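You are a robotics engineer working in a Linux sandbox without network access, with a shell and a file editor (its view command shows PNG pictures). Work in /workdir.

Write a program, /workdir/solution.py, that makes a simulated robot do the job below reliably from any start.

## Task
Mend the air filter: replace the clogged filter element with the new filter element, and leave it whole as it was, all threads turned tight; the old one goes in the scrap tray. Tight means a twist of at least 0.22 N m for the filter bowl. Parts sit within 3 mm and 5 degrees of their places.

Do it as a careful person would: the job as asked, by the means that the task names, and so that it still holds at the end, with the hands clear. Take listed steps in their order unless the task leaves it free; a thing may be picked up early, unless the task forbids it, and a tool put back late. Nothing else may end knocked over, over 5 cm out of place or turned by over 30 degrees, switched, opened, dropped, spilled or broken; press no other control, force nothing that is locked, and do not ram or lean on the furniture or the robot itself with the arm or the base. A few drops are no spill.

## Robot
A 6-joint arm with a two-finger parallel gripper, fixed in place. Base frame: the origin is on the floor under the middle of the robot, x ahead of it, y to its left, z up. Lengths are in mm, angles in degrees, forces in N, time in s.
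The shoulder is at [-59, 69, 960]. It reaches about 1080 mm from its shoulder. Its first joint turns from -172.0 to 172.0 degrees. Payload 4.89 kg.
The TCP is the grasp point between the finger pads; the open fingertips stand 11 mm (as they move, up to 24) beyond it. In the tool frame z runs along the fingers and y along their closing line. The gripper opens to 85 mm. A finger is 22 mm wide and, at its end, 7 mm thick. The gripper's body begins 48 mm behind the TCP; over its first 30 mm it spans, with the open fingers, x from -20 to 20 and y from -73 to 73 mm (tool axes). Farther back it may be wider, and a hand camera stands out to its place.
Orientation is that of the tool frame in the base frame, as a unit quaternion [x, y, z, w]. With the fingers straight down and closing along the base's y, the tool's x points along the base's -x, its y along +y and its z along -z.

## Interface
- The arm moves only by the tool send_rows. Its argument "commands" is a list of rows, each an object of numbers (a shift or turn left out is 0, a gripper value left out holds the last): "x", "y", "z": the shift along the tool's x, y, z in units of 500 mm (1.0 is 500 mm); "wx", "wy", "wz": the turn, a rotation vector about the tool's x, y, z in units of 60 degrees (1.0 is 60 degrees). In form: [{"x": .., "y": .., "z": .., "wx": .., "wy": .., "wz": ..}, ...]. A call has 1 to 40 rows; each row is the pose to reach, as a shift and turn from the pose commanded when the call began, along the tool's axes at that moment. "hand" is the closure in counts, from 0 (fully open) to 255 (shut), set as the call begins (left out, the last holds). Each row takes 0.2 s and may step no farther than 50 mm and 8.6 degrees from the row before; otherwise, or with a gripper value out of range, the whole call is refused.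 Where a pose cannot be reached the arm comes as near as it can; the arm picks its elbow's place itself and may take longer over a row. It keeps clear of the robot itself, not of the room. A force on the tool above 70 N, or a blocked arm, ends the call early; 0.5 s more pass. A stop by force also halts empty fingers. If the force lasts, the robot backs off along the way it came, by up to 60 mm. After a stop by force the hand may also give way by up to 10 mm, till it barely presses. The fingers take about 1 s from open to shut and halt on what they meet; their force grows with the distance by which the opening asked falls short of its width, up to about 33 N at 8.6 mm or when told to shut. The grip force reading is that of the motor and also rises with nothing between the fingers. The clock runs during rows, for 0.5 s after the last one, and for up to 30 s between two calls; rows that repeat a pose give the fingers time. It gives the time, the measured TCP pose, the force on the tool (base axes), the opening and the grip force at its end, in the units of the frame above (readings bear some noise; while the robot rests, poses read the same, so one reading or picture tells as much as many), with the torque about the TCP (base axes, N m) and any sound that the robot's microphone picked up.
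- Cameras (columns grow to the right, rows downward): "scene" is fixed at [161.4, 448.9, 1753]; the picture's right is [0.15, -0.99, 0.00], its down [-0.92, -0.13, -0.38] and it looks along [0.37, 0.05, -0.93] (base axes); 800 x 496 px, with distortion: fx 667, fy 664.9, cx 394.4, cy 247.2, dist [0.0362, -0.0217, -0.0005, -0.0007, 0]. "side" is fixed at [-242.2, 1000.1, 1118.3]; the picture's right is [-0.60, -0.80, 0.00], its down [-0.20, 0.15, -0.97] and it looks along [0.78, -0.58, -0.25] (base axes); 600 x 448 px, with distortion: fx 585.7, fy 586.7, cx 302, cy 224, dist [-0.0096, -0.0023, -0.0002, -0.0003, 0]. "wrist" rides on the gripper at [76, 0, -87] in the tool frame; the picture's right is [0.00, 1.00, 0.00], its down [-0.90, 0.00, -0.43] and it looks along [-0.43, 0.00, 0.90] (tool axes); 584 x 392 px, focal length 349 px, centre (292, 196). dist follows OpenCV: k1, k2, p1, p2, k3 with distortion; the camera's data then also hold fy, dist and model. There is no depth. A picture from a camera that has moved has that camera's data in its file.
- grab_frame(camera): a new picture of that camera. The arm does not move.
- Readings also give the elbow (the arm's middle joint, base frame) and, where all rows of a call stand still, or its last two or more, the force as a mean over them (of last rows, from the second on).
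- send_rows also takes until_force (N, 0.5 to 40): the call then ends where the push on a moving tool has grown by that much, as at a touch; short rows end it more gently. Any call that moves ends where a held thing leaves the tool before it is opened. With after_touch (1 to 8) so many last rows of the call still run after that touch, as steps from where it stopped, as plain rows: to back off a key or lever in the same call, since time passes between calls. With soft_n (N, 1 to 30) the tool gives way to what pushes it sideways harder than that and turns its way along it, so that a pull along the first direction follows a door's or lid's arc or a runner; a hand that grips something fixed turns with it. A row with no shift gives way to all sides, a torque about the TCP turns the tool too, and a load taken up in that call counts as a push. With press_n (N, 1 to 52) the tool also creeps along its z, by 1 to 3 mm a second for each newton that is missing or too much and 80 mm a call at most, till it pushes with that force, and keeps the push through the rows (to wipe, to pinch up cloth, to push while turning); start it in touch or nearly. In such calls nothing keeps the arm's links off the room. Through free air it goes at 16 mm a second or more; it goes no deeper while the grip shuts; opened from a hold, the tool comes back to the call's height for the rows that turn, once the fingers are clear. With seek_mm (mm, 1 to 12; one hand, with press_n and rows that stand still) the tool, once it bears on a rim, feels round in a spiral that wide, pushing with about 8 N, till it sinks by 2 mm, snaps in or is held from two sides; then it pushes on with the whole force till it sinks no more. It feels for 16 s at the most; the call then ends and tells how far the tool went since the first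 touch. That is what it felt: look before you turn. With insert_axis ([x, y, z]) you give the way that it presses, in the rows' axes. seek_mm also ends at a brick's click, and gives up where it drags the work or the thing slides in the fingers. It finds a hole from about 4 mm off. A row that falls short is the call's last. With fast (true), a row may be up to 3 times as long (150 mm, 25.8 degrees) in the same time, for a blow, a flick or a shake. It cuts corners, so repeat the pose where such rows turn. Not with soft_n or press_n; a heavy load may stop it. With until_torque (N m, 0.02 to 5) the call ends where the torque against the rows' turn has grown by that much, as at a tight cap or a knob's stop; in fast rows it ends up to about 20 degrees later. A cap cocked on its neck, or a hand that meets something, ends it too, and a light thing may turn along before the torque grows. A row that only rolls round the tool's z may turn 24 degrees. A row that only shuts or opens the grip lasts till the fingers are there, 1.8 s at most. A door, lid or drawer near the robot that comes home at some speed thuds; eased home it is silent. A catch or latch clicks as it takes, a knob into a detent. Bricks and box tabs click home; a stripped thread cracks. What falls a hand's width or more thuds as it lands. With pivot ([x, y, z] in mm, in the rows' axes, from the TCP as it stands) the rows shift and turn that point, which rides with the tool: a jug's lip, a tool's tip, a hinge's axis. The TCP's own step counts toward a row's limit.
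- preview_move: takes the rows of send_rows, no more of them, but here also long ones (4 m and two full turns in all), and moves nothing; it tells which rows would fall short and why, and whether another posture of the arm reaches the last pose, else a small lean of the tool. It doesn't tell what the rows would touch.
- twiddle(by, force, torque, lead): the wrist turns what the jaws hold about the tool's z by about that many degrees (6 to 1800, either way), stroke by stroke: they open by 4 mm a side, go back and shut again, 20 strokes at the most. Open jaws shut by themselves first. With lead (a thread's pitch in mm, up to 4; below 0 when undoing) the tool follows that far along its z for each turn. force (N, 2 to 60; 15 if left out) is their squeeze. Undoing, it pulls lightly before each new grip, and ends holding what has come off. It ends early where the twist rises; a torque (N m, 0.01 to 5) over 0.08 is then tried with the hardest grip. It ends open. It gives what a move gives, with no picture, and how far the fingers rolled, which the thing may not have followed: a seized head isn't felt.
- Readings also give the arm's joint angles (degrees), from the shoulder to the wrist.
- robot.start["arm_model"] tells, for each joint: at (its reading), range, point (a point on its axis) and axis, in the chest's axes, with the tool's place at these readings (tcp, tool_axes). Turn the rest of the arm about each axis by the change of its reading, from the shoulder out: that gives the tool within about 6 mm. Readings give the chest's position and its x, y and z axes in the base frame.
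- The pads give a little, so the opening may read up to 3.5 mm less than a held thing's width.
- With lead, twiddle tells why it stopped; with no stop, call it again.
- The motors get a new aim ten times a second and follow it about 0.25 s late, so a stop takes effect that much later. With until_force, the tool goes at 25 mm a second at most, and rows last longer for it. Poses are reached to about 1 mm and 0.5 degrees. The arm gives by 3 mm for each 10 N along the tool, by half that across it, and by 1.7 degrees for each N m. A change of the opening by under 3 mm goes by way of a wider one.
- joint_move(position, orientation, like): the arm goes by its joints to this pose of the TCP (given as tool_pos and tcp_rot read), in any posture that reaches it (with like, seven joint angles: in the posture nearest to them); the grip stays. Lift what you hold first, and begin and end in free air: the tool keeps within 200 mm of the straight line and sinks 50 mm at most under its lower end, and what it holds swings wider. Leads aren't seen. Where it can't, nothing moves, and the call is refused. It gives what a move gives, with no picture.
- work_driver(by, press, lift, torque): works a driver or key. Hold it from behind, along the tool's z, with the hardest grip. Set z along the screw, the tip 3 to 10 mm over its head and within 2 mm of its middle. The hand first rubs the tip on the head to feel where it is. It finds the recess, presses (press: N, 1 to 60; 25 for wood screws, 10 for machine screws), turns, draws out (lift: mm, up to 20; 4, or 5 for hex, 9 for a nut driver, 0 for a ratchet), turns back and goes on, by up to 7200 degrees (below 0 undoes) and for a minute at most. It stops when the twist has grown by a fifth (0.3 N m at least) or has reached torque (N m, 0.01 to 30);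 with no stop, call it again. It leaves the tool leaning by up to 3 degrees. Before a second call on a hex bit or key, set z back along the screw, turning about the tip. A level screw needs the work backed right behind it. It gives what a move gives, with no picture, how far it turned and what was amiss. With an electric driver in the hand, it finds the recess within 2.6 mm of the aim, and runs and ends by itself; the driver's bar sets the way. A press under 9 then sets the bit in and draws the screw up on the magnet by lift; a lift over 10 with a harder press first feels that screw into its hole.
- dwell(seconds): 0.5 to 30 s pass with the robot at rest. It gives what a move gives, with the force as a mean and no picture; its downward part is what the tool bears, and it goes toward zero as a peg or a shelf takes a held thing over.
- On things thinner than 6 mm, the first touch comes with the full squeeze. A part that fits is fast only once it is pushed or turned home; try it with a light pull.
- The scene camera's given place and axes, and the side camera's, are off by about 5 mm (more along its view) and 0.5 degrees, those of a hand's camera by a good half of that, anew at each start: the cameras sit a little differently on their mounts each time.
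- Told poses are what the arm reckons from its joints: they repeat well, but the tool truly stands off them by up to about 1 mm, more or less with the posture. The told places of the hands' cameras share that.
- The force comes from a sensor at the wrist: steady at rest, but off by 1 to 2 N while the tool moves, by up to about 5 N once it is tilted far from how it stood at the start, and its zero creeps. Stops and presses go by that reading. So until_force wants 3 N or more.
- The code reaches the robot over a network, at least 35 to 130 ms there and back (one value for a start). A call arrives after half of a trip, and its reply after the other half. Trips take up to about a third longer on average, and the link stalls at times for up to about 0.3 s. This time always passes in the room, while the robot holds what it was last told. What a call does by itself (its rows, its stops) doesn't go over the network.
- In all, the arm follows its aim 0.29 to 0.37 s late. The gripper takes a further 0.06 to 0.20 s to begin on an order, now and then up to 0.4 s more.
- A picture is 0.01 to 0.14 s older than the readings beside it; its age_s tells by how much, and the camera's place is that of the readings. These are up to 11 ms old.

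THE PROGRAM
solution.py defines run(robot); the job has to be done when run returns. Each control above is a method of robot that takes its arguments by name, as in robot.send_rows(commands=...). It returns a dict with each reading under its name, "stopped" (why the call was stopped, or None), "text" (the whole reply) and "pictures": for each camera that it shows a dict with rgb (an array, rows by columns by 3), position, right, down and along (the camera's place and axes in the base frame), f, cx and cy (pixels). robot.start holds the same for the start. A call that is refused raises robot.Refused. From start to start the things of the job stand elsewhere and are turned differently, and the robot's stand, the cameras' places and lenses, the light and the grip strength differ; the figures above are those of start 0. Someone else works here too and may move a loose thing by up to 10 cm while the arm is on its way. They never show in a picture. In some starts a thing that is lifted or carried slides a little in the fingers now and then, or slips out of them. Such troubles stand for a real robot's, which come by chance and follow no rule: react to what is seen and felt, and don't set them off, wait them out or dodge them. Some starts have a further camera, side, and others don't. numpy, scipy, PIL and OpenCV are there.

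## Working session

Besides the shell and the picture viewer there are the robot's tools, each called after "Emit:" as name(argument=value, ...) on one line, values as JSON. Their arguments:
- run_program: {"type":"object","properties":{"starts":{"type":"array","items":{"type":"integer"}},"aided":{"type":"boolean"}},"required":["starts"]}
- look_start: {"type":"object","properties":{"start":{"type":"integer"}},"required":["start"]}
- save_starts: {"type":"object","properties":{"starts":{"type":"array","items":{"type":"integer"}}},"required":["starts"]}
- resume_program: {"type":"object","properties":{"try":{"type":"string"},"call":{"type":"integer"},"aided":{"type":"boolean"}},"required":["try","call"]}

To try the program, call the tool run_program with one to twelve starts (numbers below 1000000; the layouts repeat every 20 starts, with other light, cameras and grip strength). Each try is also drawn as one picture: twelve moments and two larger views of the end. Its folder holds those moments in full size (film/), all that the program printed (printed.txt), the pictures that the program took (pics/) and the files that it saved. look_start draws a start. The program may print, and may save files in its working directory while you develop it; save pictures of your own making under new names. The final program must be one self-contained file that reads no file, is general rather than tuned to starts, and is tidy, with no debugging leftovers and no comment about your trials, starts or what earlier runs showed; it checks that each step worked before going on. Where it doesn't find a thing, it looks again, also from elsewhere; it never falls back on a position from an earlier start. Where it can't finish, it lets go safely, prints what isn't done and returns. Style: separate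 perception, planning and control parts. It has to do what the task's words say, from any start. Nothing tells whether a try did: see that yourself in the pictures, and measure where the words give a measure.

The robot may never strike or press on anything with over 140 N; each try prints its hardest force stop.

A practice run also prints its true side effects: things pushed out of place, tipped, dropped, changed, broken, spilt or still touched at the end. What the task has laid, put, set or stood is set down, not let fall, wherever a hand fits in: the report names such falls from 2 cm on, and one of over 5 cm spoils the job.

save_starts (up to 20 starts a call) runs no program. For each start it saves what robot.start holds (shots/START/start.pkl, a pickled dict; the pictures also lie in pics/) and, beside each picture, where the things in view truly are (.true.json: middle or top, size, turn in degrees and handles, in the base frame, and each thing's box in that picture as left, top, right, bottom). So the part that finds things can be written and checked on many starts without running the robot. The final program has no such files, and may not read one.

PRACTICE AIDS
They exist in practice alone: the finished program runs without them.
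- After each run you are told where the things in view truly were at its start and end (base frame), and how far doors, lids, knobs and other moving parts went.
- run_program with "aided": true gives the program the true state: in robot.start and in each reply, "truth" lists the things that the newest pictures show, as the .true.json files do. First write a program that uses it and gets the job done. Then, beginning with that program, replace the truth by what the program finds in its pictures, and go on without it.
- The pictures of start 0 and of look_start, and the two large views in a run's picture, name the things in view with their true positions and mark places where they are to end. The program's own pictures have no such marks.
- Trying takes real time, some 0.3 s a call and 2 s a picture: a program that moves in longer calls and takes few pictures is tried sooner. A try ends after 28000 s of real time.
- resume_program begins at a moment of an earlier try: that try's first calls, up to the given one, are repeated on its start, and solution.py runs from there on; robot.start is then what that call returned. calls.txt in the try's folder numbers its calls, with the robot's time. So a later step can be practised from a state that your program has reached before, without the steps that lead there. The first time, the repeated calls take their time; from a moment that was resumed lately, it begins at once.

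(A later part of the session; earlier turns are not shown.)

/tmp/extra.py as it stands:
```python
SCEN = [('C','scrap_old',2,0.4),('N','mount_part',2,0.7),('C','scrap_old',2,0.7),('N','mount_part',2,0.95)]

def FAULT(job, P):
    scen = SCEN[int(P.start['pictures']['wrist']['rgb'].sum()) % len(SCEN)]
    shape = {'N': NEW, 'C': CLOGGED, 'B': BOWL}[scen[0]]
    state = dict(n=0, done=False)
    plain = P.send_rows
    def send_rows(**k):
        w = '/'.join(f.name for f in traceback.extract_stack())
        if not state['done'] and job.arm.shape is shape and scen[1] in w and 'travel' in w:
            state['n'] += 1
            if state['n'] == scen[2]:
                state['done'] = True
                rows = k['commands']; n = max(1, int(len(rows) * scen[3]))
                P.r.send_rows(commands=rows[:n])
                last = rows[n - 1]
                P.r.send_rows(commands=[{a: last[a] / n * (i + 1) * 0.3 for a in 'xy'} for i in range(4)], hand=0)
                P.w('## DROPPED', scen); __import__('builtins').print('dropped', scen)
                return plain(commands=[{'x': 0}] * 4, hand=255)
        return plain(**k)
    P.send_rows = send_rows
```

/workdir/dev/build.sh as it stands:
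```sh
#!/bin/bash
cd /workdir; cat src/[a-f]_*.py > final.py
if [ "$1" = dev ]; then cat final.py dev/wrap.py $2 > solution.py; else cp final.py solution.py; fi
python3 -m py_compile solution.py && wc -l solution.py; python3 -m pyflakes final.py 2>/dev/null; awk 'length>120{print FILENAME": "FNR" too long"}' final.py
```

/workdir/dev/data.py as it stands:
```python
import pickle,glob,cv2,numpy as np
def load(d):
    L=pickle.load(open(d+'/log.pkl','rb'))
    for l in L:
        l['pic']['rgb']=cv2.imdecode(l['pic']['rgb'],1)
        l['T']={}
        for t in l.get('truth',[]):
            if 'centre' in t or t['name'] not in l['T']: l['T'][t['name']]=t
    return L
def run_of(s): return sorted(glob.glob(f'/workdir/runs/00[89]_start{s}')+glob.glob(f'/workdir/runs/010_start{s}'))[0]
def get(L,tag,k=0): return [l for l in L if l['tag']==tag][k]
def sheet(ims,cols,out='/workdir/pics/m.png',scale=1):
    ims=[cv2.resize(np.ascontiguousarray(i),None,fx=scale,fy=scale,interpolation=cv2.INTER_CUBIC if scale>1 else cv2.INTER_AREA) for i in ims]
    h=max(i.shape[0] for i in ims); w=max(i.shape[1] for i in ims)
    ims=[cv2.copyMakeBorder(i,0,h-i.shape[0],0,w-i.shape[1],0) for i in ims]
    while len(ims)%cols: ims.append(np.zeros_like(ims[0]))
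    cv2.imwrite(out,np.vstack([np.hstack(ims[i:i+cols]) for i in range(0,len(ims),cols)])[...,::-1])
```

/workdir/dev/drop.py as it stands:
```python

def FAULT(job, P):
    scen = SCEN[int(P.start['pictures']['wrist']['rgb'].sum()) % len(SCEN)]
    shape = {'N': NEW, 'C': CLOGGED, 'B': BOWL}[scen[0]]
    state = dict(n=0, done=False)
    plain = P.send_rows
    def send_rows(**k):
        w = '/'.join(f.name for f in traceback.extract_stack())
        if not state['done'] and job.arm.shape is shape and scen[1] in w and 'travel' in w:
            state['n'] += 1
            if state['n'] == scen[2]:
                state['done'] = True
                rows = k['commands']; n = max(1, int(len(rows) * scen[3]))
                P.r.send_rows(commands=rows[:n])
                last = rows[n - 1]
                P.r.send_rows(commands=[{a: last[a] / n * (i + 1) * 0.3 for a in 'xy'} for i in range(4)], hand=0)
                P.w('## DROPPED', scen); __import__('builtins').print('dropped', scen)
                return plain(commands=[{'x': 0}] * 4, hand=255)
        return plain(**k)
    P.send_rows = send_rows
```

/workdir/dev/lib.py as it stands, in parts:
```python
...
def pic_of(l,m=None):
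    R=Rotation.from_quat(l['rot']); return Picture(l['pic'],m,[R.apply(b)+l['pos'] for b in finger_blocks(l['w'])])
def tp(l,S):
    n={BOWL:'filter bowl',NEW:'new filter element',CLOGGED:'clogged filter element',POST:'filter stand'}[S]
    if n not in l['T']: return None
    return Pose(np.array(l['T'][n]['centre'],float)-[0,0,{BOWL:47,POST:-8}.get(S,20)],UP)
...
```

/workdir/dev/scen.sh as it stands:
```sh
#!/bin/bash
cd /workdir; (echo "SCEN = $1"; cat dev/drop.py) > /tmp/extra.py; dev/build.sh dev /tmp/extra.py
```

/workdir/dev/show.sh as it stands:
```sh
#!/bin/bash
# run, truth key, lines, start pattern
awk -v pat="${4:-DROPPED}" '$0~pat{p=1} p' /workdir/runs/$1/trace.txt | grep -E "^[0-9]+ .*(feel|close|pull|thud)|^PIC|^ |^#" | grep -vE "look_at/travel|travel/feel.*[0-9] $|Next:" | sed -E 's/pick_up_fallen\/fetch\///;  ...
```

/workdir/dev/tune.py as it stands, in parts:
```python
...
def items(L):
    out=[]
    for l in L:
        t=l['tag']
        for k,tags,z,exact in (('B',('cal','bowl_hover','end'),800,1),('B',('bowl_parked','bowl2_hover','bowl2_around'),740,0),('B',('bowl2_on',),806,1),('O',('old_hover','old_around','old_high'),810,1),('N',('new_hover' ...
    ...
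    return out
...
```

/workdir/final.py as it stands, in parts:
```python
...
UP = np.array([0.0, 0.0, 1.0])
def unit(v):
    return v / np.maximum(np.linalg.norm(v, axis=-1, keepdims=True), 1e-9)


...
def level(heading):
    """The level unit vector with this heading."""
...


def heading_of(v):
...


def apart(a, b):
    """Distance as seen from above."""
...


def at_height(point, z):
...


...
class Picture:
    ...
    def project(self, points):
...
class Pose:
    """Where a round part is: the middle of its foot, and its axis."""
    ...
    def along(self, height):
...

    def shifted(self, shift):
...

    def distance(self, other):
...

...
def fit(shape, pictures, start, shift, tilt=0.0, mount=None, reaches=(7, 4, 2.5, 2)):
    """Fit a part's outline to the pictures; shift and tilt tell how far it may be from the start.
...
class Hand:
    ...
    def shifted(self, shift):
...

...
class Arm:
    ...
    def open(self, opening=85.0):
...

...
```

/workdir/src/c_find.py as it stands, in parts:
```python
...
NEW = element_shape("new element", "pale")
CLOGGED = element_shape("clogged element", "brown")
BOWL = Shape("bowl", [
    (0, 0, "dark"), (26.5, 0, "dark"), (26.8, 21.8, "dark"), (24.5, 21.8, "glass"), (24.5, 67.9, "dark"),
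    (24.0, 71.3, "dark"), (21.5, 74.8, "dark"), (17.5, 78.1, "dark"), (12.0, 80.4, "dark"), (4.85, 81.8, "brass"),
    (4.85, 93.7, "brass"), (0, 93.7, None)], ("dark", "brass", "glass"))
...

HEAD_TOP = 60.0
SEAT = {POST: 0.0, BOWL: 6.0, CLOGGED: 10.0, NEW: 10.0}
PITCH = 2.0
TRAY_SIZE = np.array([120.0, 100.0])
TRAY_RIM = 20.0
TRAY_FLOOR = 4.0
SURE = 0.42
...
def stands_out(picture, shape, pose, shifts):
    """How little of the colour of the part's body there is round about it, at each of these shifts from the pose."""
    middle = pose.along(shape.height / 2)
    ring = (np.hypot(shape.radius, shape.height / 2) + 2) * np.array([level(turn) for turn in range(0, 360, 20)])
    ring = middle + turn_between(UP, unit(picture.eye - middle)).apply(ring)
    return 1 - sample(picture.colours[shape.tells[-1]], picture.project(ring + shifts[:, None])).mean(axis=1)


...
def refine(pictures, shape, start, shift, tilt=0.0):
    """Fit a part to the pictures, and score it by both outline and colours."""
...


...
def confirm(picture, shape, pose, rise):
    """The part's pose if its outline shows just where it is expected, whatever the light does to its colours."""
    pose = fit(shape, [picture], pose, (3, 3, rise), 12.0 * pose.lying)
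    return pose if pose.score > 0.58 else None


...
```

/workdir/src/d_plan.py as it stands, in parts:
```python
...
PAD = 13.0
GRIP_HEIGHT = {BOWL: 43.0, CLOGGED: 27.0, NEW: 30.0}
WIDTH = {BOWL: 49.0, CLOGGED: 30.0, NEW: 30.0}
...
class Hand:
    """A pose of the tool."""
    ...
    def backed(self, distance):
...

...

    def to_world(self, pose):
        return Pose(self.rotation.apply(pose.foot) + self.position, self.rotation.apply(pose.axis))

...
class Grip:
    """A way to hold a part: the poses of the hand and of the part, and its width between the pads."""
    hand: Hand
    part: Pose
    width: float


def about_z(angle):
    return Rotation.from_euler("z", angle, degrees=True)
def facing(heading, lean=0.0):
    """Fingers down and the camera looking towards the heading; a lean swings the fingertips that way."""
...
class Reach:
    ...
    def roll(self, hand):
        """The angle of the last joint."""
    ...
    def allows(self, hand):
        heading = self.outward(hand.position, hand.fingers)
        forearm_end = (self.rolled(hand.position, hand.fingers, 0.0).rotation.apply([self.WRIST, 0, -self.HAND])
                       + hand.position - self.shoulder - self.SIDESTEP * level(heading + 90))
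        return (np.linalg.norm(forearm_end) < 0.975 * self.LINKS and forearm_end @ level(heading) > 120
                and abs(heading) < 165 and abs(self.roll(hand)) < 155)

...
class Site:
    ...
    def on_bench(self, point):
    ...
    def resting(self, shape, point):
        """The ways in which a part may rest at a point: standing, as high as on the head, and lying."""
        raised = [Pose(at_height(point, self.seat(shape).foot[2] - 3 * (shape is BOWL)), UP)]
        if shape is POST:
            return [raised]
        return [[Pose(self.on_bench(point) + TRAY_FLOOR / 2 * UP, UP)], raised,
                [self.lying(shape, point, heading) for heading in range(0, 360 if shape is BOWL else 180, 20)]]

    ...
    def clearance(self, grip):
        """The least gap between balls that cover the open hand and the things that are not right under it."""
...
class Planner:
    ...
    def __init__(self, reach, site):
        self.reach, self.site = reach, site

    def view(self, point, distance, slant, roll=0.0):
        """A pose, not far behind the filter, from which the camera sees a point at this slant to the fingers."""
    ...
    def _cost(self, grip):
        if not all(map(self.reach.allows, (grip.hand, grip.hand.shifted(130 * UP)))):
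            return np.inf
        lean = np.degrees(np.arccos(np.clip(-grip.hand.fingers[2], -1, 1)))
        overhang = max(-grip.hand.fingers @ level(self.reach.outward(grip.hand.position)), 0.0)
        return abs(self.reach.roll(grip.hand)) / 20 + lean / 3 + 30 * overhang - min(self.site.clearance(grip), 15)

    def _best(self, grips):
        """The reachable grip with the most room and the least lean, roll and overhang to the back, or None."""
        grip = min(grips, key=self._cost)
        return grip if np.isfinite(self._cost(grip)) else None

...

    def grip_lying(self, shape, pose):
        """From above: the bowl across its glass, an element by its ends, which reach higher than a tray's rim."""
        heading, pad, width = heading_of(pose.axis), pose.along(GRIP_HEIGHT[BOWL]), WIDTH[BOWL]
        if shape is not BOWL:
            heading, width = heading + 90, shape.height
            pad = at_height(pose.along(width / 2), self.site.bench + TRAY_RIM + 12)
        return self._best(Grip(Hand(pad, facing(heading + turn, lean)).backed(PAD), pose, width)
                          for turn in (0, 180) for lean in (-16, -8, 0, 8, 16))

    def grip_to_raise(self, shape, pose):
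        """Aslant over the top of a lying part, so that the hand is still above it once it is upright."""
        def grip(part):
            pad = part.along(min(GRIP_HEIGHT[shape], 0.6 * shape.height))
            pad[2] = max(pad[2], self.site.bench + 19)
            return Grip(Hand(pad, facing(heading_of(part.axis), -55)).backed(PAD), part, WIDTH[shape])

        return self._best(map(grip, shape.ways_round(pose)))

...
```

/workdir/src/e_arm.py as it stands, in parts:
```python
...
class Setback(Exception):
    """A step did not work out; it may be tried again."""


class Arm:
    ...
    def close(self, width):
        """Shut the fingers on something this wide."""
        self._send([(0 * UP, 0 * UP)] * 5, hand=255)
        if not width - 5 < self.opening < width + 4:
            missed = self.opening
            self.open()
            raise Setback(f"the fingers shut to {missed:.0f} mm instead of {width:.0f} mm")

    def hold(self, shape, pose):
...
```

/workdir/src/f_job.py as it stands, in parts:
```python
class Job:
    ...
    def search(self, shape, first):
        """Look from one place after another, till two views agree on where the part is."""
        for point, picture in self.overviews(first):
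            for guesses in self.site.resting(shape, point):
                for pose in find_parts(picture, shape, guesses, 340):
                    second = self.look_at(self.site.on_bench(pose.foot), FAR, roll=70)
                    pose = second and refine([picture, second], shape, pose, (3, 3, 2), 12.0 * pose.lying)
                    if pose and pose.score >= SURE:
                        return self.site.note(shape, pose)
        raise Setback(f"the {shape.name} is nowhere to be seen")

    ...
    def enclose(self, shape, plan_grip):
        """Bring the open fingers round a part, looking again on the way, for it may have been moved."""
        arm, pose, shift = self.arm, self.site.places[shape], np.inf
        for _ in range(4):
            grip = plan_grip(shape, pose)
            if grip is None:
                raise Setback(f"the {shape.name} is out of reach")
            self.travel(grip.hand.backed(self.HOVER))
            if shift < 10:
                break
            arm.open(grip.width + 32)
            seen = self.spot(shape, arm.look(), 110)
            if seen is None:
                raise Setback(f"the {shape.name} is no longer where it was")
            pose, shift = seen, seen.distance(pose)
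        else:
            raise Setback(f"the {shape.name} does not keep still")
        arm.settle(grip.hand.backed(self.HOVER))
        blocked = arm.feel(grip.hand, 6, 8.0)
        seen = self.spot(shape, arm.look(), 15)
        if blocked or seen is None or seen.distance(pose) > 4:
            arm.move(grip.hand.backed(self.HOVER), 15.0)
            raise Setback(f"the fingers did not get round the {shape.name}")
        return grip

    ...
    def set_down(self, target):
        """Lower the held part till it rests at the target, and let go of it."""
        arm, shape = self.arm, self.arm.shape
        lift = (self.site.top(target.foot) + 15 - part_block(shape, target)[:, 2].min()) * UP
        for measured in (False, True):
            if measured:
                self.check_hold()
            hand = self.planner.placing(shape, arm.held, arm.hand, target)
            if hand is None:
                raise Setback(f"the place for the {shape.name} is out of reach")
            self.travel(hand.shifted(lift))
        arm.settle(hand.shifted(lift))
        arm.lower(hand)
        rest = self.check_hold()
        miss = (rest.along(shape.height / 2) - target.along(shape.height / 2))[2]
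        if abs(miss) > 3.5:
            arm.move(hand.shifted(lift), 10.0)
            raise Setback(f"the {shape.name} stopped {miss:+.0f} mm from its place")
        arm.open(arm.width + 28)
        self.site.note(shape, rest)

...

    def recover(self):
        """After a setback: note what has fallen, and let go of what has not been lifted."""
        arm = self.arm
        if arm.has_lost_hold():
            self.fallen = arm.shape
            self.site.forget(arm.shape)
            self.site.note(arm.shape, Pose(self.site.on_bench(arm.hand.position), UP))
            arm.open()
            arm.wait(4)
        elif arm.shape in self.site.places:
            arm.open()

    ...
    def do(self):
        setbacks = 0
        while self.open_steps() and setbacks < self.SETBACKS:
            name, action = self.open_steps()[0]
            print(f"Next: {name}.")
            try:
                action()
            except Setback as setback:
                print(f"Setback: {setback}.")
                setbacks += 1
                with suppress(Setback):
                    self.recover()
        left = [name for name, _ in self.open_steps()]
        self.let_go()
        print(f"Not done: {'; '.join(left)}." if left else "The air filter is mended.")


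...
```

```bash
cd /workdir && sed -i 's|    return 1 - sample(picture.colours\[shape.tells\[-1\]\], picture.project(ring + shifts\[:, None\])).mean(axis=1)|    return 1 - 0.7 * sample(picture.colours[shape.tells[-1]], picture.project(ring + shifts[:, None])).mean(axis=1)|' src/c_find.py && python3 dev/ev9.py | grep -v bad; cat > dev/ev10.py <<'EOF'
exec(open('/workdir/dev/lib.py').read())
from multiprocessing import Pool
cv2.setNumThreads(1)
N={'filter bowl':BOWL,'new filter element':NEW,'clogged filter element':CLOGGED}
def one(d):
    L=load(d); out=[]; rng=np.random.default_rng(0)
    for l in L:
        if l['held'] or not ('enclose' in l['tag'] or 'locate/look_at' in l['tag']): continue
        pic=pic_of(l,l['mount'])
        for n,S in N.items():
            t=l['T'].get(n)
            if not t or t.get('tilt',0)>3 or apart(t['centre'],l['pos'])>30: continue
            if S is not BOWL and 'filter bowl' in l['T'] and apart(l['T']['filter bowl']['centre'],t['centre'])<20: continue
            P=tp(l,S); good=fit(S,[pic],P,(3,3,2)).score; bad=[]
            for k in range(4):
                Q=P.shifted(level(rng.uniform(0,360))*rng.uniform(20,90)); q=fit(S,[pic],Q,(3,3,2))
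                if q.distance(P)>8: bad.append(q.score)
            out.append((S.name,good,max(bad)))
    return out
if __name__=='__main__':
    with Pool(2) as P: R=sum(P.map(one,sorted(glob.glob('/workdir/runs/016_start*'))),[])
    for S in N.values():
        A=np.array([r[1:] for r in R if r[0]==S.name]); print(S.name,len(A),'good',np.round(np.percentile(A[:,0],[0,5,50]),2),'bad',np.round(np.percentile(A[:,1],[50,95,100]),2))
EOF
python3 dev/ev10.py; cat > /tmp/v.py <<'EOF'
exec(open('/workdir/dev/lib.py').read())
A=load('/workdir/runs/015_start42'); c=np.array([490,592,754.]); ax=unit(c-[486,572.4,754]); T=Pose(c-20*ax,ax)
for i in (27,28,33): 
    pic=pic_of(A[i],A[i]['mount']); print(i,fit(CLOGGED,[pic],T,(3,3,2),12).score,refine([pic],CLOGGED,T,(3,3,2),12).score)
B=load('/workdir/runs/015_start44'); T=Pose(np.array([368,565,758.]),UP)
for i in (19,20,21,22): 
    pic=pic_of(B[i],B[i]['mount']); print(i,fit(CLOGGED,[pic],T,(3,3,2)).score,refine([pic],CLOGGED,T,(3,3,2)).score)
EOF
python3 /tmp/v.py
```

```text
NEW recall 19 of 19 t 6.2
  rank [12, 15, 7, 20, 0, 6, 14, 1, 6, 0, 0, 0, 0, 4, 0, 17, 0, 14, 0]
  good 0.60 0.54 0.65 0.68 0.63 0.60 0.63 0.62 0.65 0.60 0.70 0.78 0.64 0.67 0.81 0.58 0.60 0.64 0.56
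CLOGGED recall 8 of 10 t 5.8
  rank [0, 0, 0, 0, 0, 1, 8, 0, 0, 0]
  good 0.71 0.69 0.64 0.70 0.72 0.65 0.50 0.64 0.41 0.27
BOWL recall 10 of 10 t 8.4
  rank [0, 0, 0, 0, 0, 0, 0, 0, 4, 0]
  good 0.75 0.70 0.71 0.73 0.74 0.60 0.61 0.63 0.54 0.72
bowl 120 good [0.81 0.83 0.88] bad [0.11 0.19 0.34]
new element 49 good [0.62 0.65 0.76] bad [0.15 0.23 0.28]
clogged element 60 good [0.58 0.61 0.72] bad [0.17 0.35 0.41]
27 0.7214274789299496 0.6792144778571745
28 0.42506020560842467 0.4046128568365882
33 0.4412797244162377 0.4192279341638211
19 0.6168743095036031 0.5572362217192482
20 0.48855023713761414 0.4376042396702927
21 0.5070655113932312 0.4579965652757025
22 0.31174850417489053 0.2790642610127013
```

```bash
cd /workdir && python3 - <<'EOF'
def sub(f,a,b):
    s=open(f).read(); assert s.count(a)==1,(f,a,s.count(a)); open(f,'w').write(s.replace(a,b))
sub('src/c_find.py','pose.score > 0.58 else None','pose.score >= SURE else None')
sub('src/c_find.py','HEAD_TOP = 60.0\n','HEAD_TOP = 60.0\nPLATE_TOP = 18.0\n')
sub('src/d_plan.py','''        return [[Pose(self.on_bench(point) + TRAY_FLOOR / 2 * UP, UP)], raised,
''','''        return [[Pose(self.on_bench(point) + rise * UP, UP) for rise in (TRAY_FLOOR / 2, PLATE_TOP)], raised,
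''')
sub('src/f_job.py','refine([picture, second], shape, pose, (3, 3, 2), 12.0 * pose.lying)','refine([picture, second], shape, pose, (4, 4, 8), 12.0 * pose.lying)')
EOF
cat > /tmp/v.py <<'EOF'
exec(open('/workdir/dev/lib.py').read())
ims=[]
for d in ('015_start41','016_start53'):
    L=load('/workdir/runs/'+d)
    k=[l for l in L if l['held'] and l['held'][0]=='new element' and 'mount_part' in l['tag'] and 'check_hold' in l['tag']][-1]
    j=[l for l in L if 'mount_part/locate' in l['tag'] and not l['held']][0]
    for l in (k,j):
        t=l['T']['new filter element']; print(d,t)
        pic=pic_of(l,l['mount']); u=np.round(pic.project(np.array(t['centre'],float))).astype(int); h=int(11000/np.linalg.norm(pic.eye-t['centre']))
        im=cv2.copyMakeBorder(l['pic']['rgb'],h,h,h,h,0)[u[1]:u[1]+2*h,u[0]:u[0]+2*h]
        ims.append(cv2.resize((255*(im/255.)**0.6).astype(np.uint8),(360,360),interpolation=cv2.INTER_CUBIC))
sheet(ims,4)
EOF
python3 /tmp/v.py
```

```text
015_start41 {'name': 'new filter element', 'centre': [440.0, 505.0, 830.0], 'size': [30.0, 30.0, 40.0], 'yaw': 176.0, 'tilt': 180, 'foot_top_z': [810.0, 850.0]}
015_start41 {'name': 'new filter element', 'centre': [440.0, 505.0, 830.0], 'size': [30.0, 30.0, 40.0], 'yaw': 176.0, 'tilt': 180, 'foot_top_z': [810.0, 850.0]}
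016_start53 {'name': 'new filter element', 'centre': [440.0, 555.0, 830.0], 'size': [30.0, 30.0, 40.0], 'yaw': -125.0, 'tilt': 0, 'foot_top_z': [810.0, 850.0]}
016_start53 {'name': 'new filter element', 'centre': [440.0, 555.0, 830.0], 'size': [30.0, 30.0, 40.0], 'yaw': -125.0, 'tilt': 0, 'foot_top_z': [810.0, 850.0]}
```

View /workdir/pics/m.png

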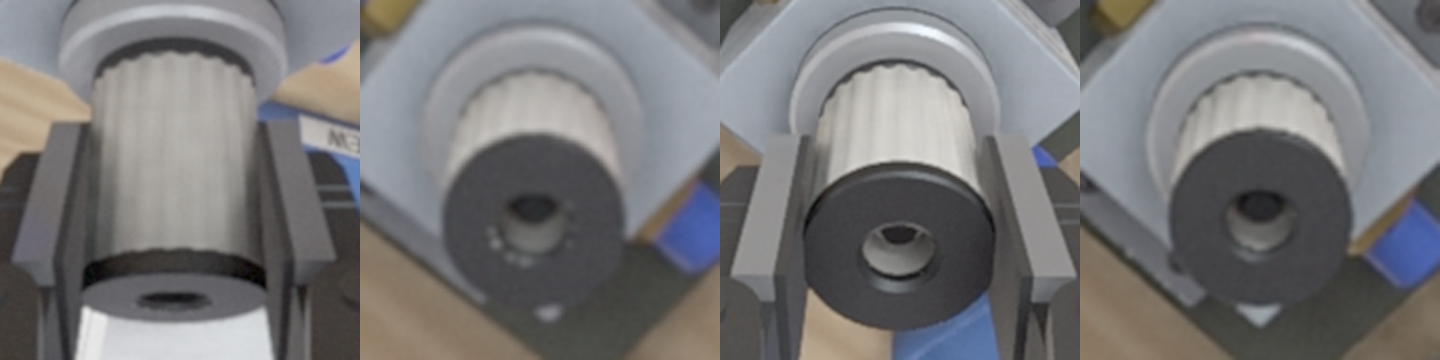

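```bash
cd /workdir && dev/scen.sh "[('C','scrap_old',2,0.4),('B','take_off_bowl',2,0.6),('C','scrap_old',2,0.15),('B','mount_part',2,0.3)]"
```

```text
1434 solution.py
```

Emit:
run_program(starts=[36,37,40,42,44,60,61], aided=true)

```text
start 36: the program ran to its end; ended at 2391 s after 573 calls; force stops 0; side effects: filter bowl broken; picture: runs/017_start36/film.png
truly, at the start (base frame, mm): new filter element middle [684.0, -531.0, 764.0], turned -179.0 degrees; filter bowl middle [605.0, -440.0, 847.0], turned 180.0 degrees; clogged filter element middle [605.0, -440.0, 830.0], turned 180.0 degrees; scrap tray top [770.0, -365.0, 744.0], turned 180.0 degrees; filter stand middle [605.0, -440.0, 792.0], turned 180.0 degrees; red filter middle [180.0, -596.0, 753.0], turned 180.0 degrees
truly, at the end (base frame, mm): new filter element middle [605.0, -440.0, 830.0], turned -149.0 degrees; filter bowl middle [-1052.0, 6997.0, -60006.0], turned 33.0 degrees; clogged filter element middle [771.0, -365.0, 764.0], turned -167.0 degrees; scrap tray top [770.0, -365.0, 744.0], turned 180.0 degrees
dropped ('B', 'mount_part', 2, 0.3)
Setback: the bowl has slipped out of the fingers.
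Setback: the bowl is nowhere to be seen.
Setback: the bowl is nowhere to be seen.
Setback: the bowl is nowhere to be seen.
Setback: the bowl is nowhere to be seen.
Setback: the bowl is nowhere to be seen.
Setback: the bowl is nowhere to be seen.
Setback: the bowl is nowhere to be seen.
Setback: the bowl is nowhere to be seen.
Setback: the bowl is nowhere to be seen.
Setback: the bowl is nowhere to be seen.
Setback: the bowl is nowhere to be seen.
Setback: the bowl is nowhere to be seen.
Setback: the bowl is nowhere to be seen.
Not done: pick up what has fallen; put the bowl back on; screw the bowl tight; check the scrap tray.

start 37: the program ran to its end; ended at 1155 s after 325 calls; force stops 0; side effects: filter bowl on the floor; picture: runs/017_start37/film.png
truly, at the start (base frame, mm): new filter element middle [534.0, 683.0, 764.0], turned -150.0 degrees; filter bowl middle [490.0, 505.0, 847.0], turned -90.0 degrees; clogged filter element middle [490.0, 505.0, 830.0], turned -90.0 degrees; scrap tray top [415.0, 670.0, 744.0], turned -90.0 degrees; red filter middle [646.0, 80.0, 753.0], turned -90.0 degrees; extension tube middle [720.0, 80.0, 756.0], turned -90.0 degrees; camera body middle [630.0, -35.0, 766.0], turned -90.0 degrees; optics holder middle [720.0, 80.0, 745.0], turned -90.0 degrees; camera lens middle [794.0, 80.0, 789.0], turned -90.0 degrees; leaflet middle [794.0, 412.0, 873.0], turned -105.0 degrees; filter stand middle [490.0, 505.0, 792.0], turned -90.0 degrees
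truly, at the end (base frame, mm): new filter element middle [534.0, 683.0, 764.0], turned -150.0 degrees; filter bowl middle [325.0, 521.0, 26.0], turned -5.0 degrees; clogged filter element middle [490.0, 505.0, 830.0], turned -90.0 degrees; scrap tray top [415.0, 670.0, 744.0], turned -90.0 degrees
dropped ('B', 'take_off_bowl', 2, 0.6)
Setback: the bowl has slipped out of the fingers.
Setback: the bowl has slipped out of the fingers.
Setback: the arm fell short of a pose.
Setback: the arm fell short of a pose.
Setback: the arm fell short of a pose.
Setback: the arm fell short of a pose.
Setback: the arm fell short of a pose.
Setback: the arm fell short of a pose.
Setback: the arm fell short of a pose.
Setback: the arm fell short of a pose.
Setback: the arm fell short of a pose.
Setback: the arm fell short of a pose.
Setback: the arm fell short of a pose.
Setback: the arm fell short of a pose.
Not done: pick up what has fallen; put the clogged element in the scrap tray; fit the new element; put the bowl back on; screw the bowl tight; check the scrap tray.

start 40: the program ran to its end; ended at 520 s after 269 calls; force stops 0; side effects: none; picture: runs/017_start40/film.png
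truly, at the start (base frame, mm): new filter element middle [622.0, 714.0, 764.0], turned -21.0 degrees; filter bowl middle [540.0, 555.0, 847.0], turned -90.0 degrees; clogged filter element middle [540.0, 555.0, 830.0], turned -90.0 degrees; scrap tray top [465.0, 720.0, 744.0], turned -90.0 degrees
truly, at the end (base frame, mm): new filter element middle [541.0, 555.0, 830.0], turned -26.0 degrees; filter bowl middle [540.0, 555.0, 847.0], turned -179.0 degrees; clogged filter element middle [464.0, 718.0, 764.0], turned -96.0 degrees; scrap tray top [465.0, 720.0, 744.0], turned -90.0 degrees; scrap tray middle [465.0, 720.0, 750.0], turned -90.0 degrees; spares tray middle [592.0, 728.0, 750.0], turned -91.0 degrees; filter stand middle [540.0, 555.0, 792.0], turned -90.0 degrees; folded blue t-shirt middle [564.0, 981.0, 769.0], turned -89.0 degrees; folded blue t-shirt middle [581.0, 986.0, 749.0], turned -91.0 degrees
dropped ('C', 'scrap_old', 2, 0.15)
Setback: the clogged element has slipped out of the fingers.
The bowl is tight at 0.36 N m.
The air filter is mended.

start 42: the program ran to its end; ended at 574 s after 352 calls; force stops 0; side effects: element old was dropped, not set down; picture: runs/017_start42/film.png
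truly, at the start (base frame, mm): new filter element middle [589.0, 615.0, 764.0], turned 170.0 degrees; filter bowl middle [490.0, 505.0, 847.0], turned -90.0 degrees; clogged filter element middle [490.0, 505.0, 830.0], turned -90.0 degrees; scrap tray top [415.0, 670.0, 744.0], turned -90.0 degrees; filter stand middle [490.0, 505.0, 792.0], turned -90.0 degrees
truly, at the end (base frame, mm): new filter element middle [589.0, 615.0, 764.0], turned 170.0 degrees; filter bowl middle [491.0, 345.0, 787.0], turned 160.0 degrees; clogged filter element middle [492.0, 593.0, 755.0], turned -15.0 degrees; scrap tray top [415.0, 671.0, 744.0], turned -90.0 degrees; filter stand middle [490.0, 505.0, 792.0], turned -90.0 degrees; spares tray middle [572.0, 653.0, 750.0], turned -93.0 degrees; scrap tray middle [415.0, 671.0, 750.0], turned -90.0 degrees; leaflet middle [794.0, 391.0, 873.0], turned -100.0 degrees; folded blue t-shirt middle [514.0, 931.0, 769.0], turned -89.0 degrees; folded blue t-shirt middle [531.0, 936.0, 749.0], turned -91.0 degrees
dropped ('C', 'scrap_old', 2, 0.4)
Setback: the clogged element has slipped out of the fingers.
Setback: the fingers did not get round the clogged element.
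Setback: the fingers did not get round the clogged element.
Setback: the fingers did not get round the clogged element.
Setback: the fingers did not get round the clogged element.
Setback: the fingers did not get round the clogged element.
Setback: the fingers did not get round the clogged element.
Setback: the fingers did not get round the clogged element.
Setback: the fingers did not get round the clogged element.
Setback: the fingers did not get round the clogged element.
Setback: the fingers did not get round the clogged element.
Setback: the fingers did not get round the clogged element.
Setback: the fingers did not get round the clogged element.
Setback: the fingers did not get round the clogged element.
Not done: pick up what has fallen; put the clogged element in the scrap tray; fit the new element; put the bowl back on; screw the bowl tight; check the scrap tray.

start 44: the program ran to its end; ended at 523 s after 248 calls; force stops 0; side effects: none; picture: runs/017_start44/film.png
truly, at the start (base frame, mm): new filter element middle [459.0, 656.0, 764.0], turned -53.0 degrees; filter bowl middle [390.0, 505.0, 847.0], turned -90.0 degrees; clogged filter element middle [390.0, 505.0, 830.0], turned -90.0 degrees; scrap tray top [315.0, 670.0, 744.0], turned -90.0 degrees; red filter middle [546.0, 80.0, 753.0], turned -90.0 degrees; extension tube middle [620.0, 80.0, 756.0], turned -90.0 degrees; optics holder middle [620.0, 80.0, 745.0], turned -90.0 degrees; camera body middle [530.0, -35.0, 766.0], turned -90.0 degrees; camera lens middle [694.0, 80.0, 789.0], turned -90.0 degrees; filter stand middle [390.0, 505.0, 792.0], turned -90.0 degrees
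truly, at the end (base frame, mm): new filter element middle [390.0, 505.0, 830.0], turned -58.0 degrees; filter bowl middle [390.0, 505.0, 847.0], turned 176.0 degrees; clogged filter element middle [316.0, 670.0, 764.0], turned -141.0 degrees; scrap tray top [315.0, 670.0, 744.0], turned -90.0 degrees; scrap tray middle [315.0, 670.0, 750.0], turned -90.0 degrees; filter stand middle [390.0, 505.0, 792.0], turned -90.0 degrees; spares tray middle [473.0, 672.0, 750.0], turned -82.0 degrees; folded blue t-shirt middle [414.0, 931.0, 769.0], turned -89.0 degrees; folded blue t-shirt middle [431.0, 936.0, 749.0], turned -91.0 degrees
dropped ('C', 'scrap_old', 2, 0.4)
Setback: the clogged element has slipped out of the fingers.
The bowl is tight at 0.38 N m.
The air filter is mended.

start 60: the program ran to its end; ended at 456 s after 235 calls; force stops 0; side effects: none; picture: runs/017_start60/film.png
truly, at the start (base frame, mm): new filter element middle [622.0, 714.0, 764.0], turned -21.0 degrees; filter bowl middle [540.0, 555.0, 847.0], turned -90.0 degrees; clogged filter element middle [540.0, 555.0, 830.0], turned -90.0 degrees; scrap tray top [465.0, 720.0, 744.0], turned -90.0 degrees
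truly, at the end (base frame, mm): new filter element middle [540.0, 555.0, 830.0], turned -26.0 degrees; filter bowl middle [540.0, 555.0, 847.0], turned -160.0 degrees; clogged filter element middle [466.0, 718.0, 764.0], turned -77.0 degrees; scrap tray top [465.0, 720.0, 744.0], turned -90.0 degrees; scrap tray middle [465.0, 720.0, 750.0], turned -90.0 degrees; spares tray middle [592.0, 728.0, 750.0], turned -91.0 degrees; filter stand middle [540.0, 555.0, 792.0], turned -90.0 degrees; folded blue t-shirt middle [564.0, 981.0, 769.0], turned -89.0 degrees; folded blue t-shirt middle [581.0, 986.0, 749.0], turned -91.0 degrees
dropped ('B', 'take_off_bowl', 2, 0.6)
Setback: the bowl has slipped out of the fingers.
The bowl is tight at 0.38 N m.
The air filter is mended.

start 61: the program ran to its end; ended at 448 s after 232 calls; force stops 0; side effects: none; picture: runs/017_start61/film.png
truly, at the start (base frame, mm): new filter element middle [524.0, 676.0, 764.0], turned 151.0 degrees; filter bowl middle [440.0, 505.0, 847.0], turned -90.0 degrees; clogged filter element middle [440.0, 505.0, 830.0], turned -90.0 degrees; scrap tray top [365.0, 670.0, 744.0], turned -90.0 degrees; scrap tray middle [365.0, 670.0, 750.0], turned -90.0 degrees
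truly, at the end (base frame, mm): new filter element middle [440.0, 505.0, 830.0], turned 146.0 degrees; filter bowl middle [440.0, 505.0, 847.0], turned -117.0 degrees; clogged filter element middle [365.0, 670.0, 764.0], turned -76.0 degrees; scrap tray top [365.0, 670.0, 744.0], turned -90.0 degrees; scrap tray middle [365.0, 670.0, 750.0], turned -90.0 degrees; filter stand middle [440.0, 505.0, 792.0], turned -90.0 degrees; spares tray middle [556.0, 664.0, 750.0], turned -79.0 degrees; folded blue t-shirt middle [464.0, 931.0, 769.0], turned -89.0 degrees; folded blue t-shirt middle [481.0, 936.0, 749.0], turned -91.0 degrees
dropped ('B', 'take_off_bowl', 2, 0.6)
Setback: the bowl has slipped out of the fingers.
The bowl is tight at 0.39 N m.
The air filter is mended.
```

```bash
cd /workdir && n=$(grep -n "has slipped" runs/017_start37/trace.txt | tail -1 | cut -d: -f1); sed -n "$((n-9)),$((n+1))p" runs/017_start37/trace.txt | sed -E 's/pick_up_fallen\/fetch\///; s/\/send_rows//' | cut -c1-230; grep -m2 -B4 "fell short" runs/017_start37/trace.txt | sed -E 's/\/send_rows//' | cut -c1-330; echo; dev/show.sh 017_start42 "clo " 40 | grep -A9 -m1 "enclose/open"; cat > /tmp/v.py <<'EOF'
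exec(open('/workdir/dev/lib.py').read())
A=load('/workdir/runs/017_start42')
k=[i for i,l in enumerate(A) if 'fallen' in l['tag'] and 'enclose' in l['tag']]
sheet([A[i]['pic']['rgb'] for i in k[:2]],2,scale=0.9)
EOF
python3 /tmp/v.py
```

```text
    find_parts bowl: foot [478.9 409.4 768.3] tilt 93.2 score 0.74 err [-0.4  0.8 -0.3] 0.2s
201 take/enclose/settle/move n=2 p=[437.0, 415.0, 838.1] j6=41.5 F=[0.0, 0.5, 0.0] Tz=-0.01 w=81.2 
202 take/enclose/settle/move n=2 p=[436.8, 415.9, 839.0] j6=41.6 F=[0.1, 0.5, 0.2] Tz=0.0 w=81.2 
205 take/enclose/feel n=9 p=[435.5, 414.5, 779.6] j6=42.1 F=[0.0, 0.8, 0.3] Tz=0.02 w=81.2 
PIC 21 take/enclose/look {'newt': ([534.0, 683.0, 764.0], 0), 'filb': ([433.0, 415.0, 766.0], 93), 'clo ': ([490.0, 505.0, 830.0], 0)}
    find_parts bowl: foot [478.6 409.2 768.3] tilt 93.0 score 0.69 err [-0.8  0.6 -0.1] 0.1s
207 take/close n=5 p=[435.5, 414.6, 779.7] j6=42.2 F=[0.0, 0.1, 0.4] Tz=0.0 w=47.5 
210 take/pull/feel n=7 p=[435.6, 414.5, 787.4] j6=42.2 F=[0.0, 0.8, -0.9] Tz=-0.01 w=47.5 
212 put_aside/set_down/travel/move n=5 p=[435.7, 414.3, 924.9] j6=42.1 F=[-0.2, 0.6, -0.5] Tz=0.0 w=0.0 ['heard: thud, thud, thud', 'stopped in row 5: the held thing left the tool; the commanded pose is ']
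## Setback: the bowl has slipped out of the fingers.
214 recover/open n=3 p=[435.7, 414.3, 924.9] j6=42.1 F=[0.0, 0.6, -0.3] Tz=-0.01 w=85.1 
    find_parts bowl: None 1.4s
    find_parts bowl: None 0.5s
    find_parts bowl: None 7.0s
292 _up_fallen/fetch/locate/search/overviews/look_at/travel/move n=5 p=[169.8, 382.7, 1089.6] j6=0.0 F=[0.3, 0.8, 0.7] Tz=0.01 w=85.1 ['out of reach, approached as far as the arm can: row 4 (row 4: the arm ']
## Setback: the arm fell short of a pose.
--
370 pick_up_fallen/fetch/locate/search/look_at/travel/move n=15 p=[517.5, 524.7, 1090.1] j6=72.4 F=[-0.1, 0.7, 0.2] Tz=0.0 w=85.1 
372 pick_up_fallen/fetch/locate/search/look_at/travel/move n=2 p=[516.5, 524.3, 1090.0] j6=72.9 F=[0.0, 0.7, 0.1] Tz=0.0 w=85.1 
PIC 36 pick_up_fallen/fetch/locate/search/look_at/look {'newt': ([534.0, 683.0, 764.0], 0), 'filb': ([325.0, 521.0, 26.0], 93), 'clo ': ([490.0, 505.0, 830.0], 0)}
375 _up_fallen/fetch/locate/search/overviews/look_at/travel/move n=15 p=[180.4, 377.3, 1088.4] j6=2.2 F=[0.4, 0.7, 0.1] Tz=0.0 w=85.1 ['out of reach, approached as far as the arm can: row 14 (row 14: the ar']
## Setback: the arm fell short of a pose.

236 take/enclose/open n=3 p=[491.2, 592.5, 844.1] F=[0.5, 0.9, -0.2] w=72.4 
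PIC 25 take/enclose/look 'clo ': ([491.0, 593.0, 755.0], 90)
     None
238 take/enclose/settle/move n=2 p=[489.7, 593.0, 844.2] F=[0.3, 0.7, 0.1] w=72.4 
239 take/enclose/settle/move n=2 p=[490.7, 593.6, 844.0] F=[-0.2, 0.8, -0.4] w=72.4 
241 take/enclose/feel n=9 p=[489.9, 593.5, 801.2] F=[-0.2, 1.1, 1.9] w=72.4 ['stopped in row 8
PIC 26 take/enclose/look 'clo ': ([491.0, 593.0, 755.0], 90)
     None
243 take/enclose/move n=4 p=[490.0, 592.6, 844.1] F=[0.1, 0.8, -1.1] w=72.4 
## Setback: the fingers did not get round the clogged element.
```

View /workdir/pics/m.png

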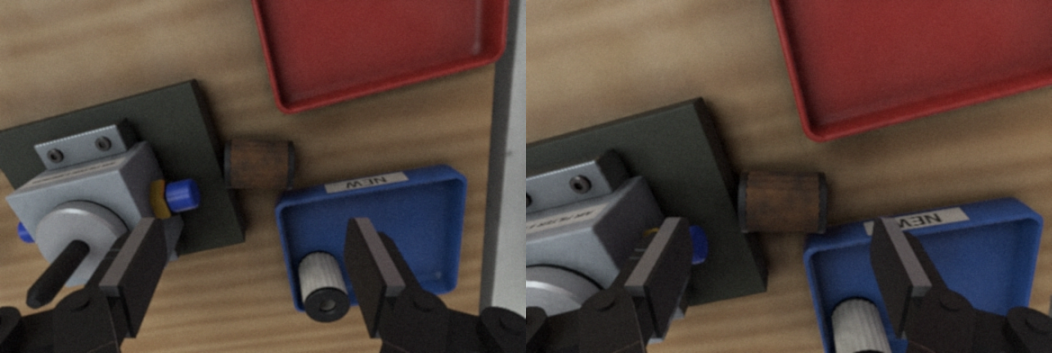

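```bash
cd /workdir && grep -hE "^[0-9]+ .*/close" runs/01[26]_start*/trace.txt | sed -E 's/.* w=([0-9.]+).*/\1/' | sort -n | awk '{k=($1>40); if(!(k in lo))lo[k]=$1; hi[k]=$1; n[k]++} END{for(k in n)print "closed widths",n[k],lo[k],hi[k]}'; python3 - <<'EOF'
def sub(f,a,b):
    s=open(f).read(); assert s.count(a)==1,(f,a,s.count(a)); open(f,'w').write(s.replace(a,b))
d='src/d_plan.py'
sub(d,'''    def to_world(self, pose):
        return Pose(self.rotation.apply(pose.foot)''','''    def is_like(self, other):
        """Whether the fingers of both stand in about the same places."""
        closing = self.rotation.as_matrix()[:, 1] @ other.rotation.as_matrix()[:, 1]
        return np.linalg.norm(self.position - other.position) < 6 and abs(closing) > 0.9

    def to_world(self, pose):
        return Pose(self.rotation.apply(pose.foot)''')
sub(d,'''    width: float

''','''    width: float
    drawback: float = 0.0

''')
sub(d,'forearm_end @ level(heading) > 120','forearm_end @ level(heading) > 300')
sub(d,'''        self.reach, self.site = reach, site
''','''        self.reach, self.site = reach, site
        self.failed = []
''')
sub(d,'''        return abs(self.reach.roll(grip.hand)) / 20 + lean / 3 + 30 * overhang - min(self.site.clearance(grip), 15)
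''','''        return (grip.drawback + 40 * sum(map(grip.hand.is_like, self.failed)) - min(self.site.clearance(grip), 15)
                + abs(self.reach.roll(grip.hand)) / 20 + lean / 3 + 30 * overhang)
''')
sub(d,'''"""The reachable grip with the most room and the least lean, roll and overhang to the back, or None."""''','''"""The reachable grip that has failed least, with much room and little lean, roll and overhang, or None."""''')
s=open(d).read(); a=s.index('    def grip_lying'); b=s.index('    def grip_to_raise')
open(d,'w').write(s[:a]+'''    def grip_lying(self, shape, pose):
        """From above: low down across the part, or higher than a tray's rim, which takes an element by its ends."""
        middle, across = pose.along(min(GRIP_HEIGHT[shape], shape.height / 2)), heading_of(pose.axis)
        low = middle + (17 - shape.radius) * UP
        if shape is BOWL:
            ways = [(low, across, WIDTH[BOWL]), (middle, across, WIDTH[BOWL])]
        else:
            high = at_height(middle, max(low[2], self.site.bench + TRAY_RIM + 12))
            ways = [(high, across + 90, shape.height), (low, across, WIDTH[shape])]
        return self._best(Grip(Hand(pad, facing(heading + turn, lean)).backed(PAD), pose, width, 20.0 * rank)
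                          for rank, (pad, heading, width) in enumerate(ways)
                          for turn in (0, 180) for lean in (-16, -8, 0, 8, 16))

'''+s[b:])
e='src/e_arm.py'
sub(e,'''    """A step did not work out; it may be tried again."""
''','''    """A step did not work out; it may be tried again, if possible without this pose of the hand."""

    def __init__(self, message, hand=None):
        super().__init__(message)
        self.hand = hand
''')
sub(e,'''        if not width - 5 < self.opening < width + 4:
            missed = self.opening
            self.open()
            raise Setback(f"the fingers shut to {missed:.0f} mm instead of {width:.0f} mm")
''','''        if not width - 5 < self.opening < width + 2:
            setback = Setback(f"the fingers shut to {self.opening:.0f} mm instead of {width:.0f} mm", self.hand)
            self.open()
            raise setback
''')
f='src/f_job.py'
sub(f,'''raise Setback(f"the fingers did not get round the {shape.name}")''','''raise Setback(f"the fingers did not get round the {shape.name}", grip.hand)''')
sub(f,'''mm from its place")''','''mm from its place", hand)''')
sub(f,'''    def recover(self):
        """After a setback: note what has fallen, and let go of what has not been lifted."""
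        arm = self.arm
''','''    def recover(self, setback):
        """Note what has failed or fallen, and let go of what has not been lifted."""
        arm = self.arm
        if setback.hand:
            self.planner.failed.append(setback.hand)
''')
sub(f,'self.recover()','self.recover(setback)')
EOF
dev/scen.sh "[('C','scrap_old',2,0.4),('B','take_off_bowl',2,0.6),('C','scrap_old',2,0.15),('B','mount_part',2,0.5)]"
```

```text
closed widths 44 28.8 30.0
closed widths 198 47.5 48.9
1452 solution.py
```

Emit:
run_program(starts=[36,37,42,35], aided=true)

```text
start 36: the program ran to its end; ended at 547 s after 263 calls; force stops 0; side effects: none; picture: runs/018_start36/film.png
truly, at the start (base frame, mm): new filter element middle [684.0, -531.0, 764.0], turned -179.0 degrees; filter bowl middle [605.0, -440.0, 847.0], turned 180.0 degrees; clogged filter element middle [605.0, -440.0, 830.0], turned 180.0 degrees; scrap tray top [770.0, -365.0, 744.0], turned 180.0 degrees; filter stand middle [605.0, -440.0, 792.0], turned 180.0 degrees; red filter middle [180.0, -596.0, 753.0], turned 180.0 degrees
truly, at the end (base frame, mm): new filter element middle [605.0, -440.0, 830.0], turned -149.0 degrees; filter bowl middle [605.0, -440.0, 847.0], turned 0.0 degrees; clogged filter element middle [771.0, -365.0, 764.0], turned -167.0 degrees; scrap tray top [770.0, -365.0, 744.0], turned 180.0 degrees; scrap tray middle [770.0, -365.0, 750.0], turned 180.0 degrees; filter stand middle [605.0, -440.0, 792.0], turned 180.0 degrees; spares tray middle [671.0, -563.0, 750.0], turned -179.0 degrees; folded blue t-shirt middle [1031.0, -464.0, 769.0], turned -179.0 degrees; folded blue t-shirt middle [1036.0, -481.0, 749.0], turned 179.0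 degrees
dropped ('B', 'mount_part', 2, 0.5)
Setback: the bowl has slipped out of the fingers.
The bowl is tight at 0.36 N m.
The air filter is mended.

start 37: the program ran to its end; ended at 446 s after 231 calls; force stops 0; side effects: none; picture: runs/018_start37/film.png
truly, at the start (base frame, mm): new filter element middle [534.0, 683.0, 764.0], turned -150.0 degrees; filter bowl middle [490.0, 505.0, 847.0], turned -90.0 degrees; clogged filter element middle [490.0, 505.0, 830.0], turned -90.0 degrees; scrap tray top [415.0, 670.0, 744.0], turned -90.0 degrees; red filter middle [646.0, 80.0, 753.0], turned -90.0 degrees; extension tube middle [720.0, 80.0, 756.0], turned -90.0 degrees; camera body middle [630.0, -35.0, 766.0], turned -90.0 degrees; optics holder middle [720.0, 80.0, 745.0], turned -90.0 degrees; camera lens middle [794.0, 80.0, 789.0], turned -90.0 degrees; leaflet middle [794.0, 412.0, 873.0], turned -105.0 degrees; filter stand middle [490.0, 505.0, 792.0], turned -90.0 degrees
truly, at the end (base frame, mm): new filter element middle [490.0, 505.0, 830.0], turned -157.0 degrees; filter bowl middle [490.0, 505.0, 847.0], turned -178.0 degrees; clogged filter element middle [416.0, 671.0, 764.0], turned -77.0 degrees; scrap tray top [415.0, 670.0, 744.0], turned -90.0 degrees; scrap tray middle [415.0, 670.0, 750.0], turned -90.0 degrees; spares tray middle [564.0, 658.0, 750.0], turned -79.0 degrees; filter stand middle [490.0, 505.0, 792.0], turned -90.0 degrees; folded blue t-shirt middle [514.0, 931.0, 769.0], turned -89.0 degrees; folded blue t-shirt middle [531.0, 936.0, 749.0], turned -91.0 degrees
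dropped ('B', 'take_off_bowl', 2, 0.6)
Setback: the bowl has slipped out of the fingers.
The bowl is tight at 0.37 N m.
The air filter is mended.

start 42: the program ran to its end; ended at 608 s after 293 calls; force stops 0; side effects: none; picture: runs/018_start42/film.png
truly, at the start (base frame, mm): new filter element middle [589.0, 615.0, 764.0], turned 170.0 degrees; filter bowl middle [490.0, 505.0, 847.0], turned -90.0 degrees; clogged filter element middle [490.0, 505.0, 830.0], turned -90.0 degrees; scrap tray top [415.0, 670.0, 744.0], turned -90.0 degrees; filter stand middle [490.0, 505.0, 792.0], turned -90.0 degrees
truly, at the end (base frame, mm): new filter element middle [490.0, 505.0, 830.0], turned 169.0 degrees; filter bowl middle [490.0, 505.0, 847.0], turned -94.0 degrees; clogged filter element middle [415.0, 670.0, 764.0], turned -76.0 degrees; scrap tray top [415.0, 670.0, 744.0], turned -90.0 degrees; scrap tray middle [415.0, 670.0, 750.0], turned -90.0 degrees; filter stand middle [490.0, 505.0, 792.0], turned -90.0 degrees; spares tray middle [572.0, 653.0, 750.0], turned -93.0 degrees; folded blue t-shirt middle [514.0, 931.0, 769.0], turned -89.0 degrees; folded blue t-shirt middle [531.0, 936.0, 749.0], turned -91.0 degrees
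dropped ('B', 'take_off_bowl', 2, 0.6)
Setback: the bowl has slipped out of the fingers.
The bowl is tight at 0.35 N m.
The air filter is mended.

start 35: the program ran to its end; ended at 533 s after 267 calls; force stops 0; side effects: none; picture: runs/018_start35/film.png
truly, at the start (base frame, mm): new filter element middle [621.0, 615.0, 764.0], turned -52.0 degrees; filter bowl middle [540.0, 455.0, 847.0], turned -90.0 degrees; clogged filter element middle [540.0, 455.0, 830.0], turned -90.0 degrees; scrap tray top [465.0, 620.0, 744.0], turned -90.0 degrees
truly, at the end (base frame, mm): new filter element middle [540.0, 455.0, 830.0], turned -58.0 degrees; filter bowl middle [540.0, 455.0, 847.0], turned -82.0 degrees; clogged filter element middle [465.0, 621.0, 764.0], turned -84.0 degrees; scrap tray top [465.0, 620.0, 744.0], turned -90.0 degrees; scrap tray middle [465.0, 620.0, 750.0], turned -90.0 degrees; filter stand middle [540.0, 455.0, 792.0], turned -90.0 degrees; spares tray middle [646.0, 606.0, 750.0], turned -95.0 degrees; folded blue t-shirt middle [564.0, 881.0, 769.0], turned -89.0 degrees; folded blue t-shirt middle [581.0, 886.0, 749.0], turned -91.0 degrees
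dropped ('B', 'mount_part', 2, 0.5)
Setback: the bowl has slipped out of the fingers.
The bowl is tight at 0.38 N m.
The air filter is mended.
```

```bash
cd /workdir && dev/scen.sh "[('C','scrap_old',2,0.4)]"
```

```text
1452 solution.py
```

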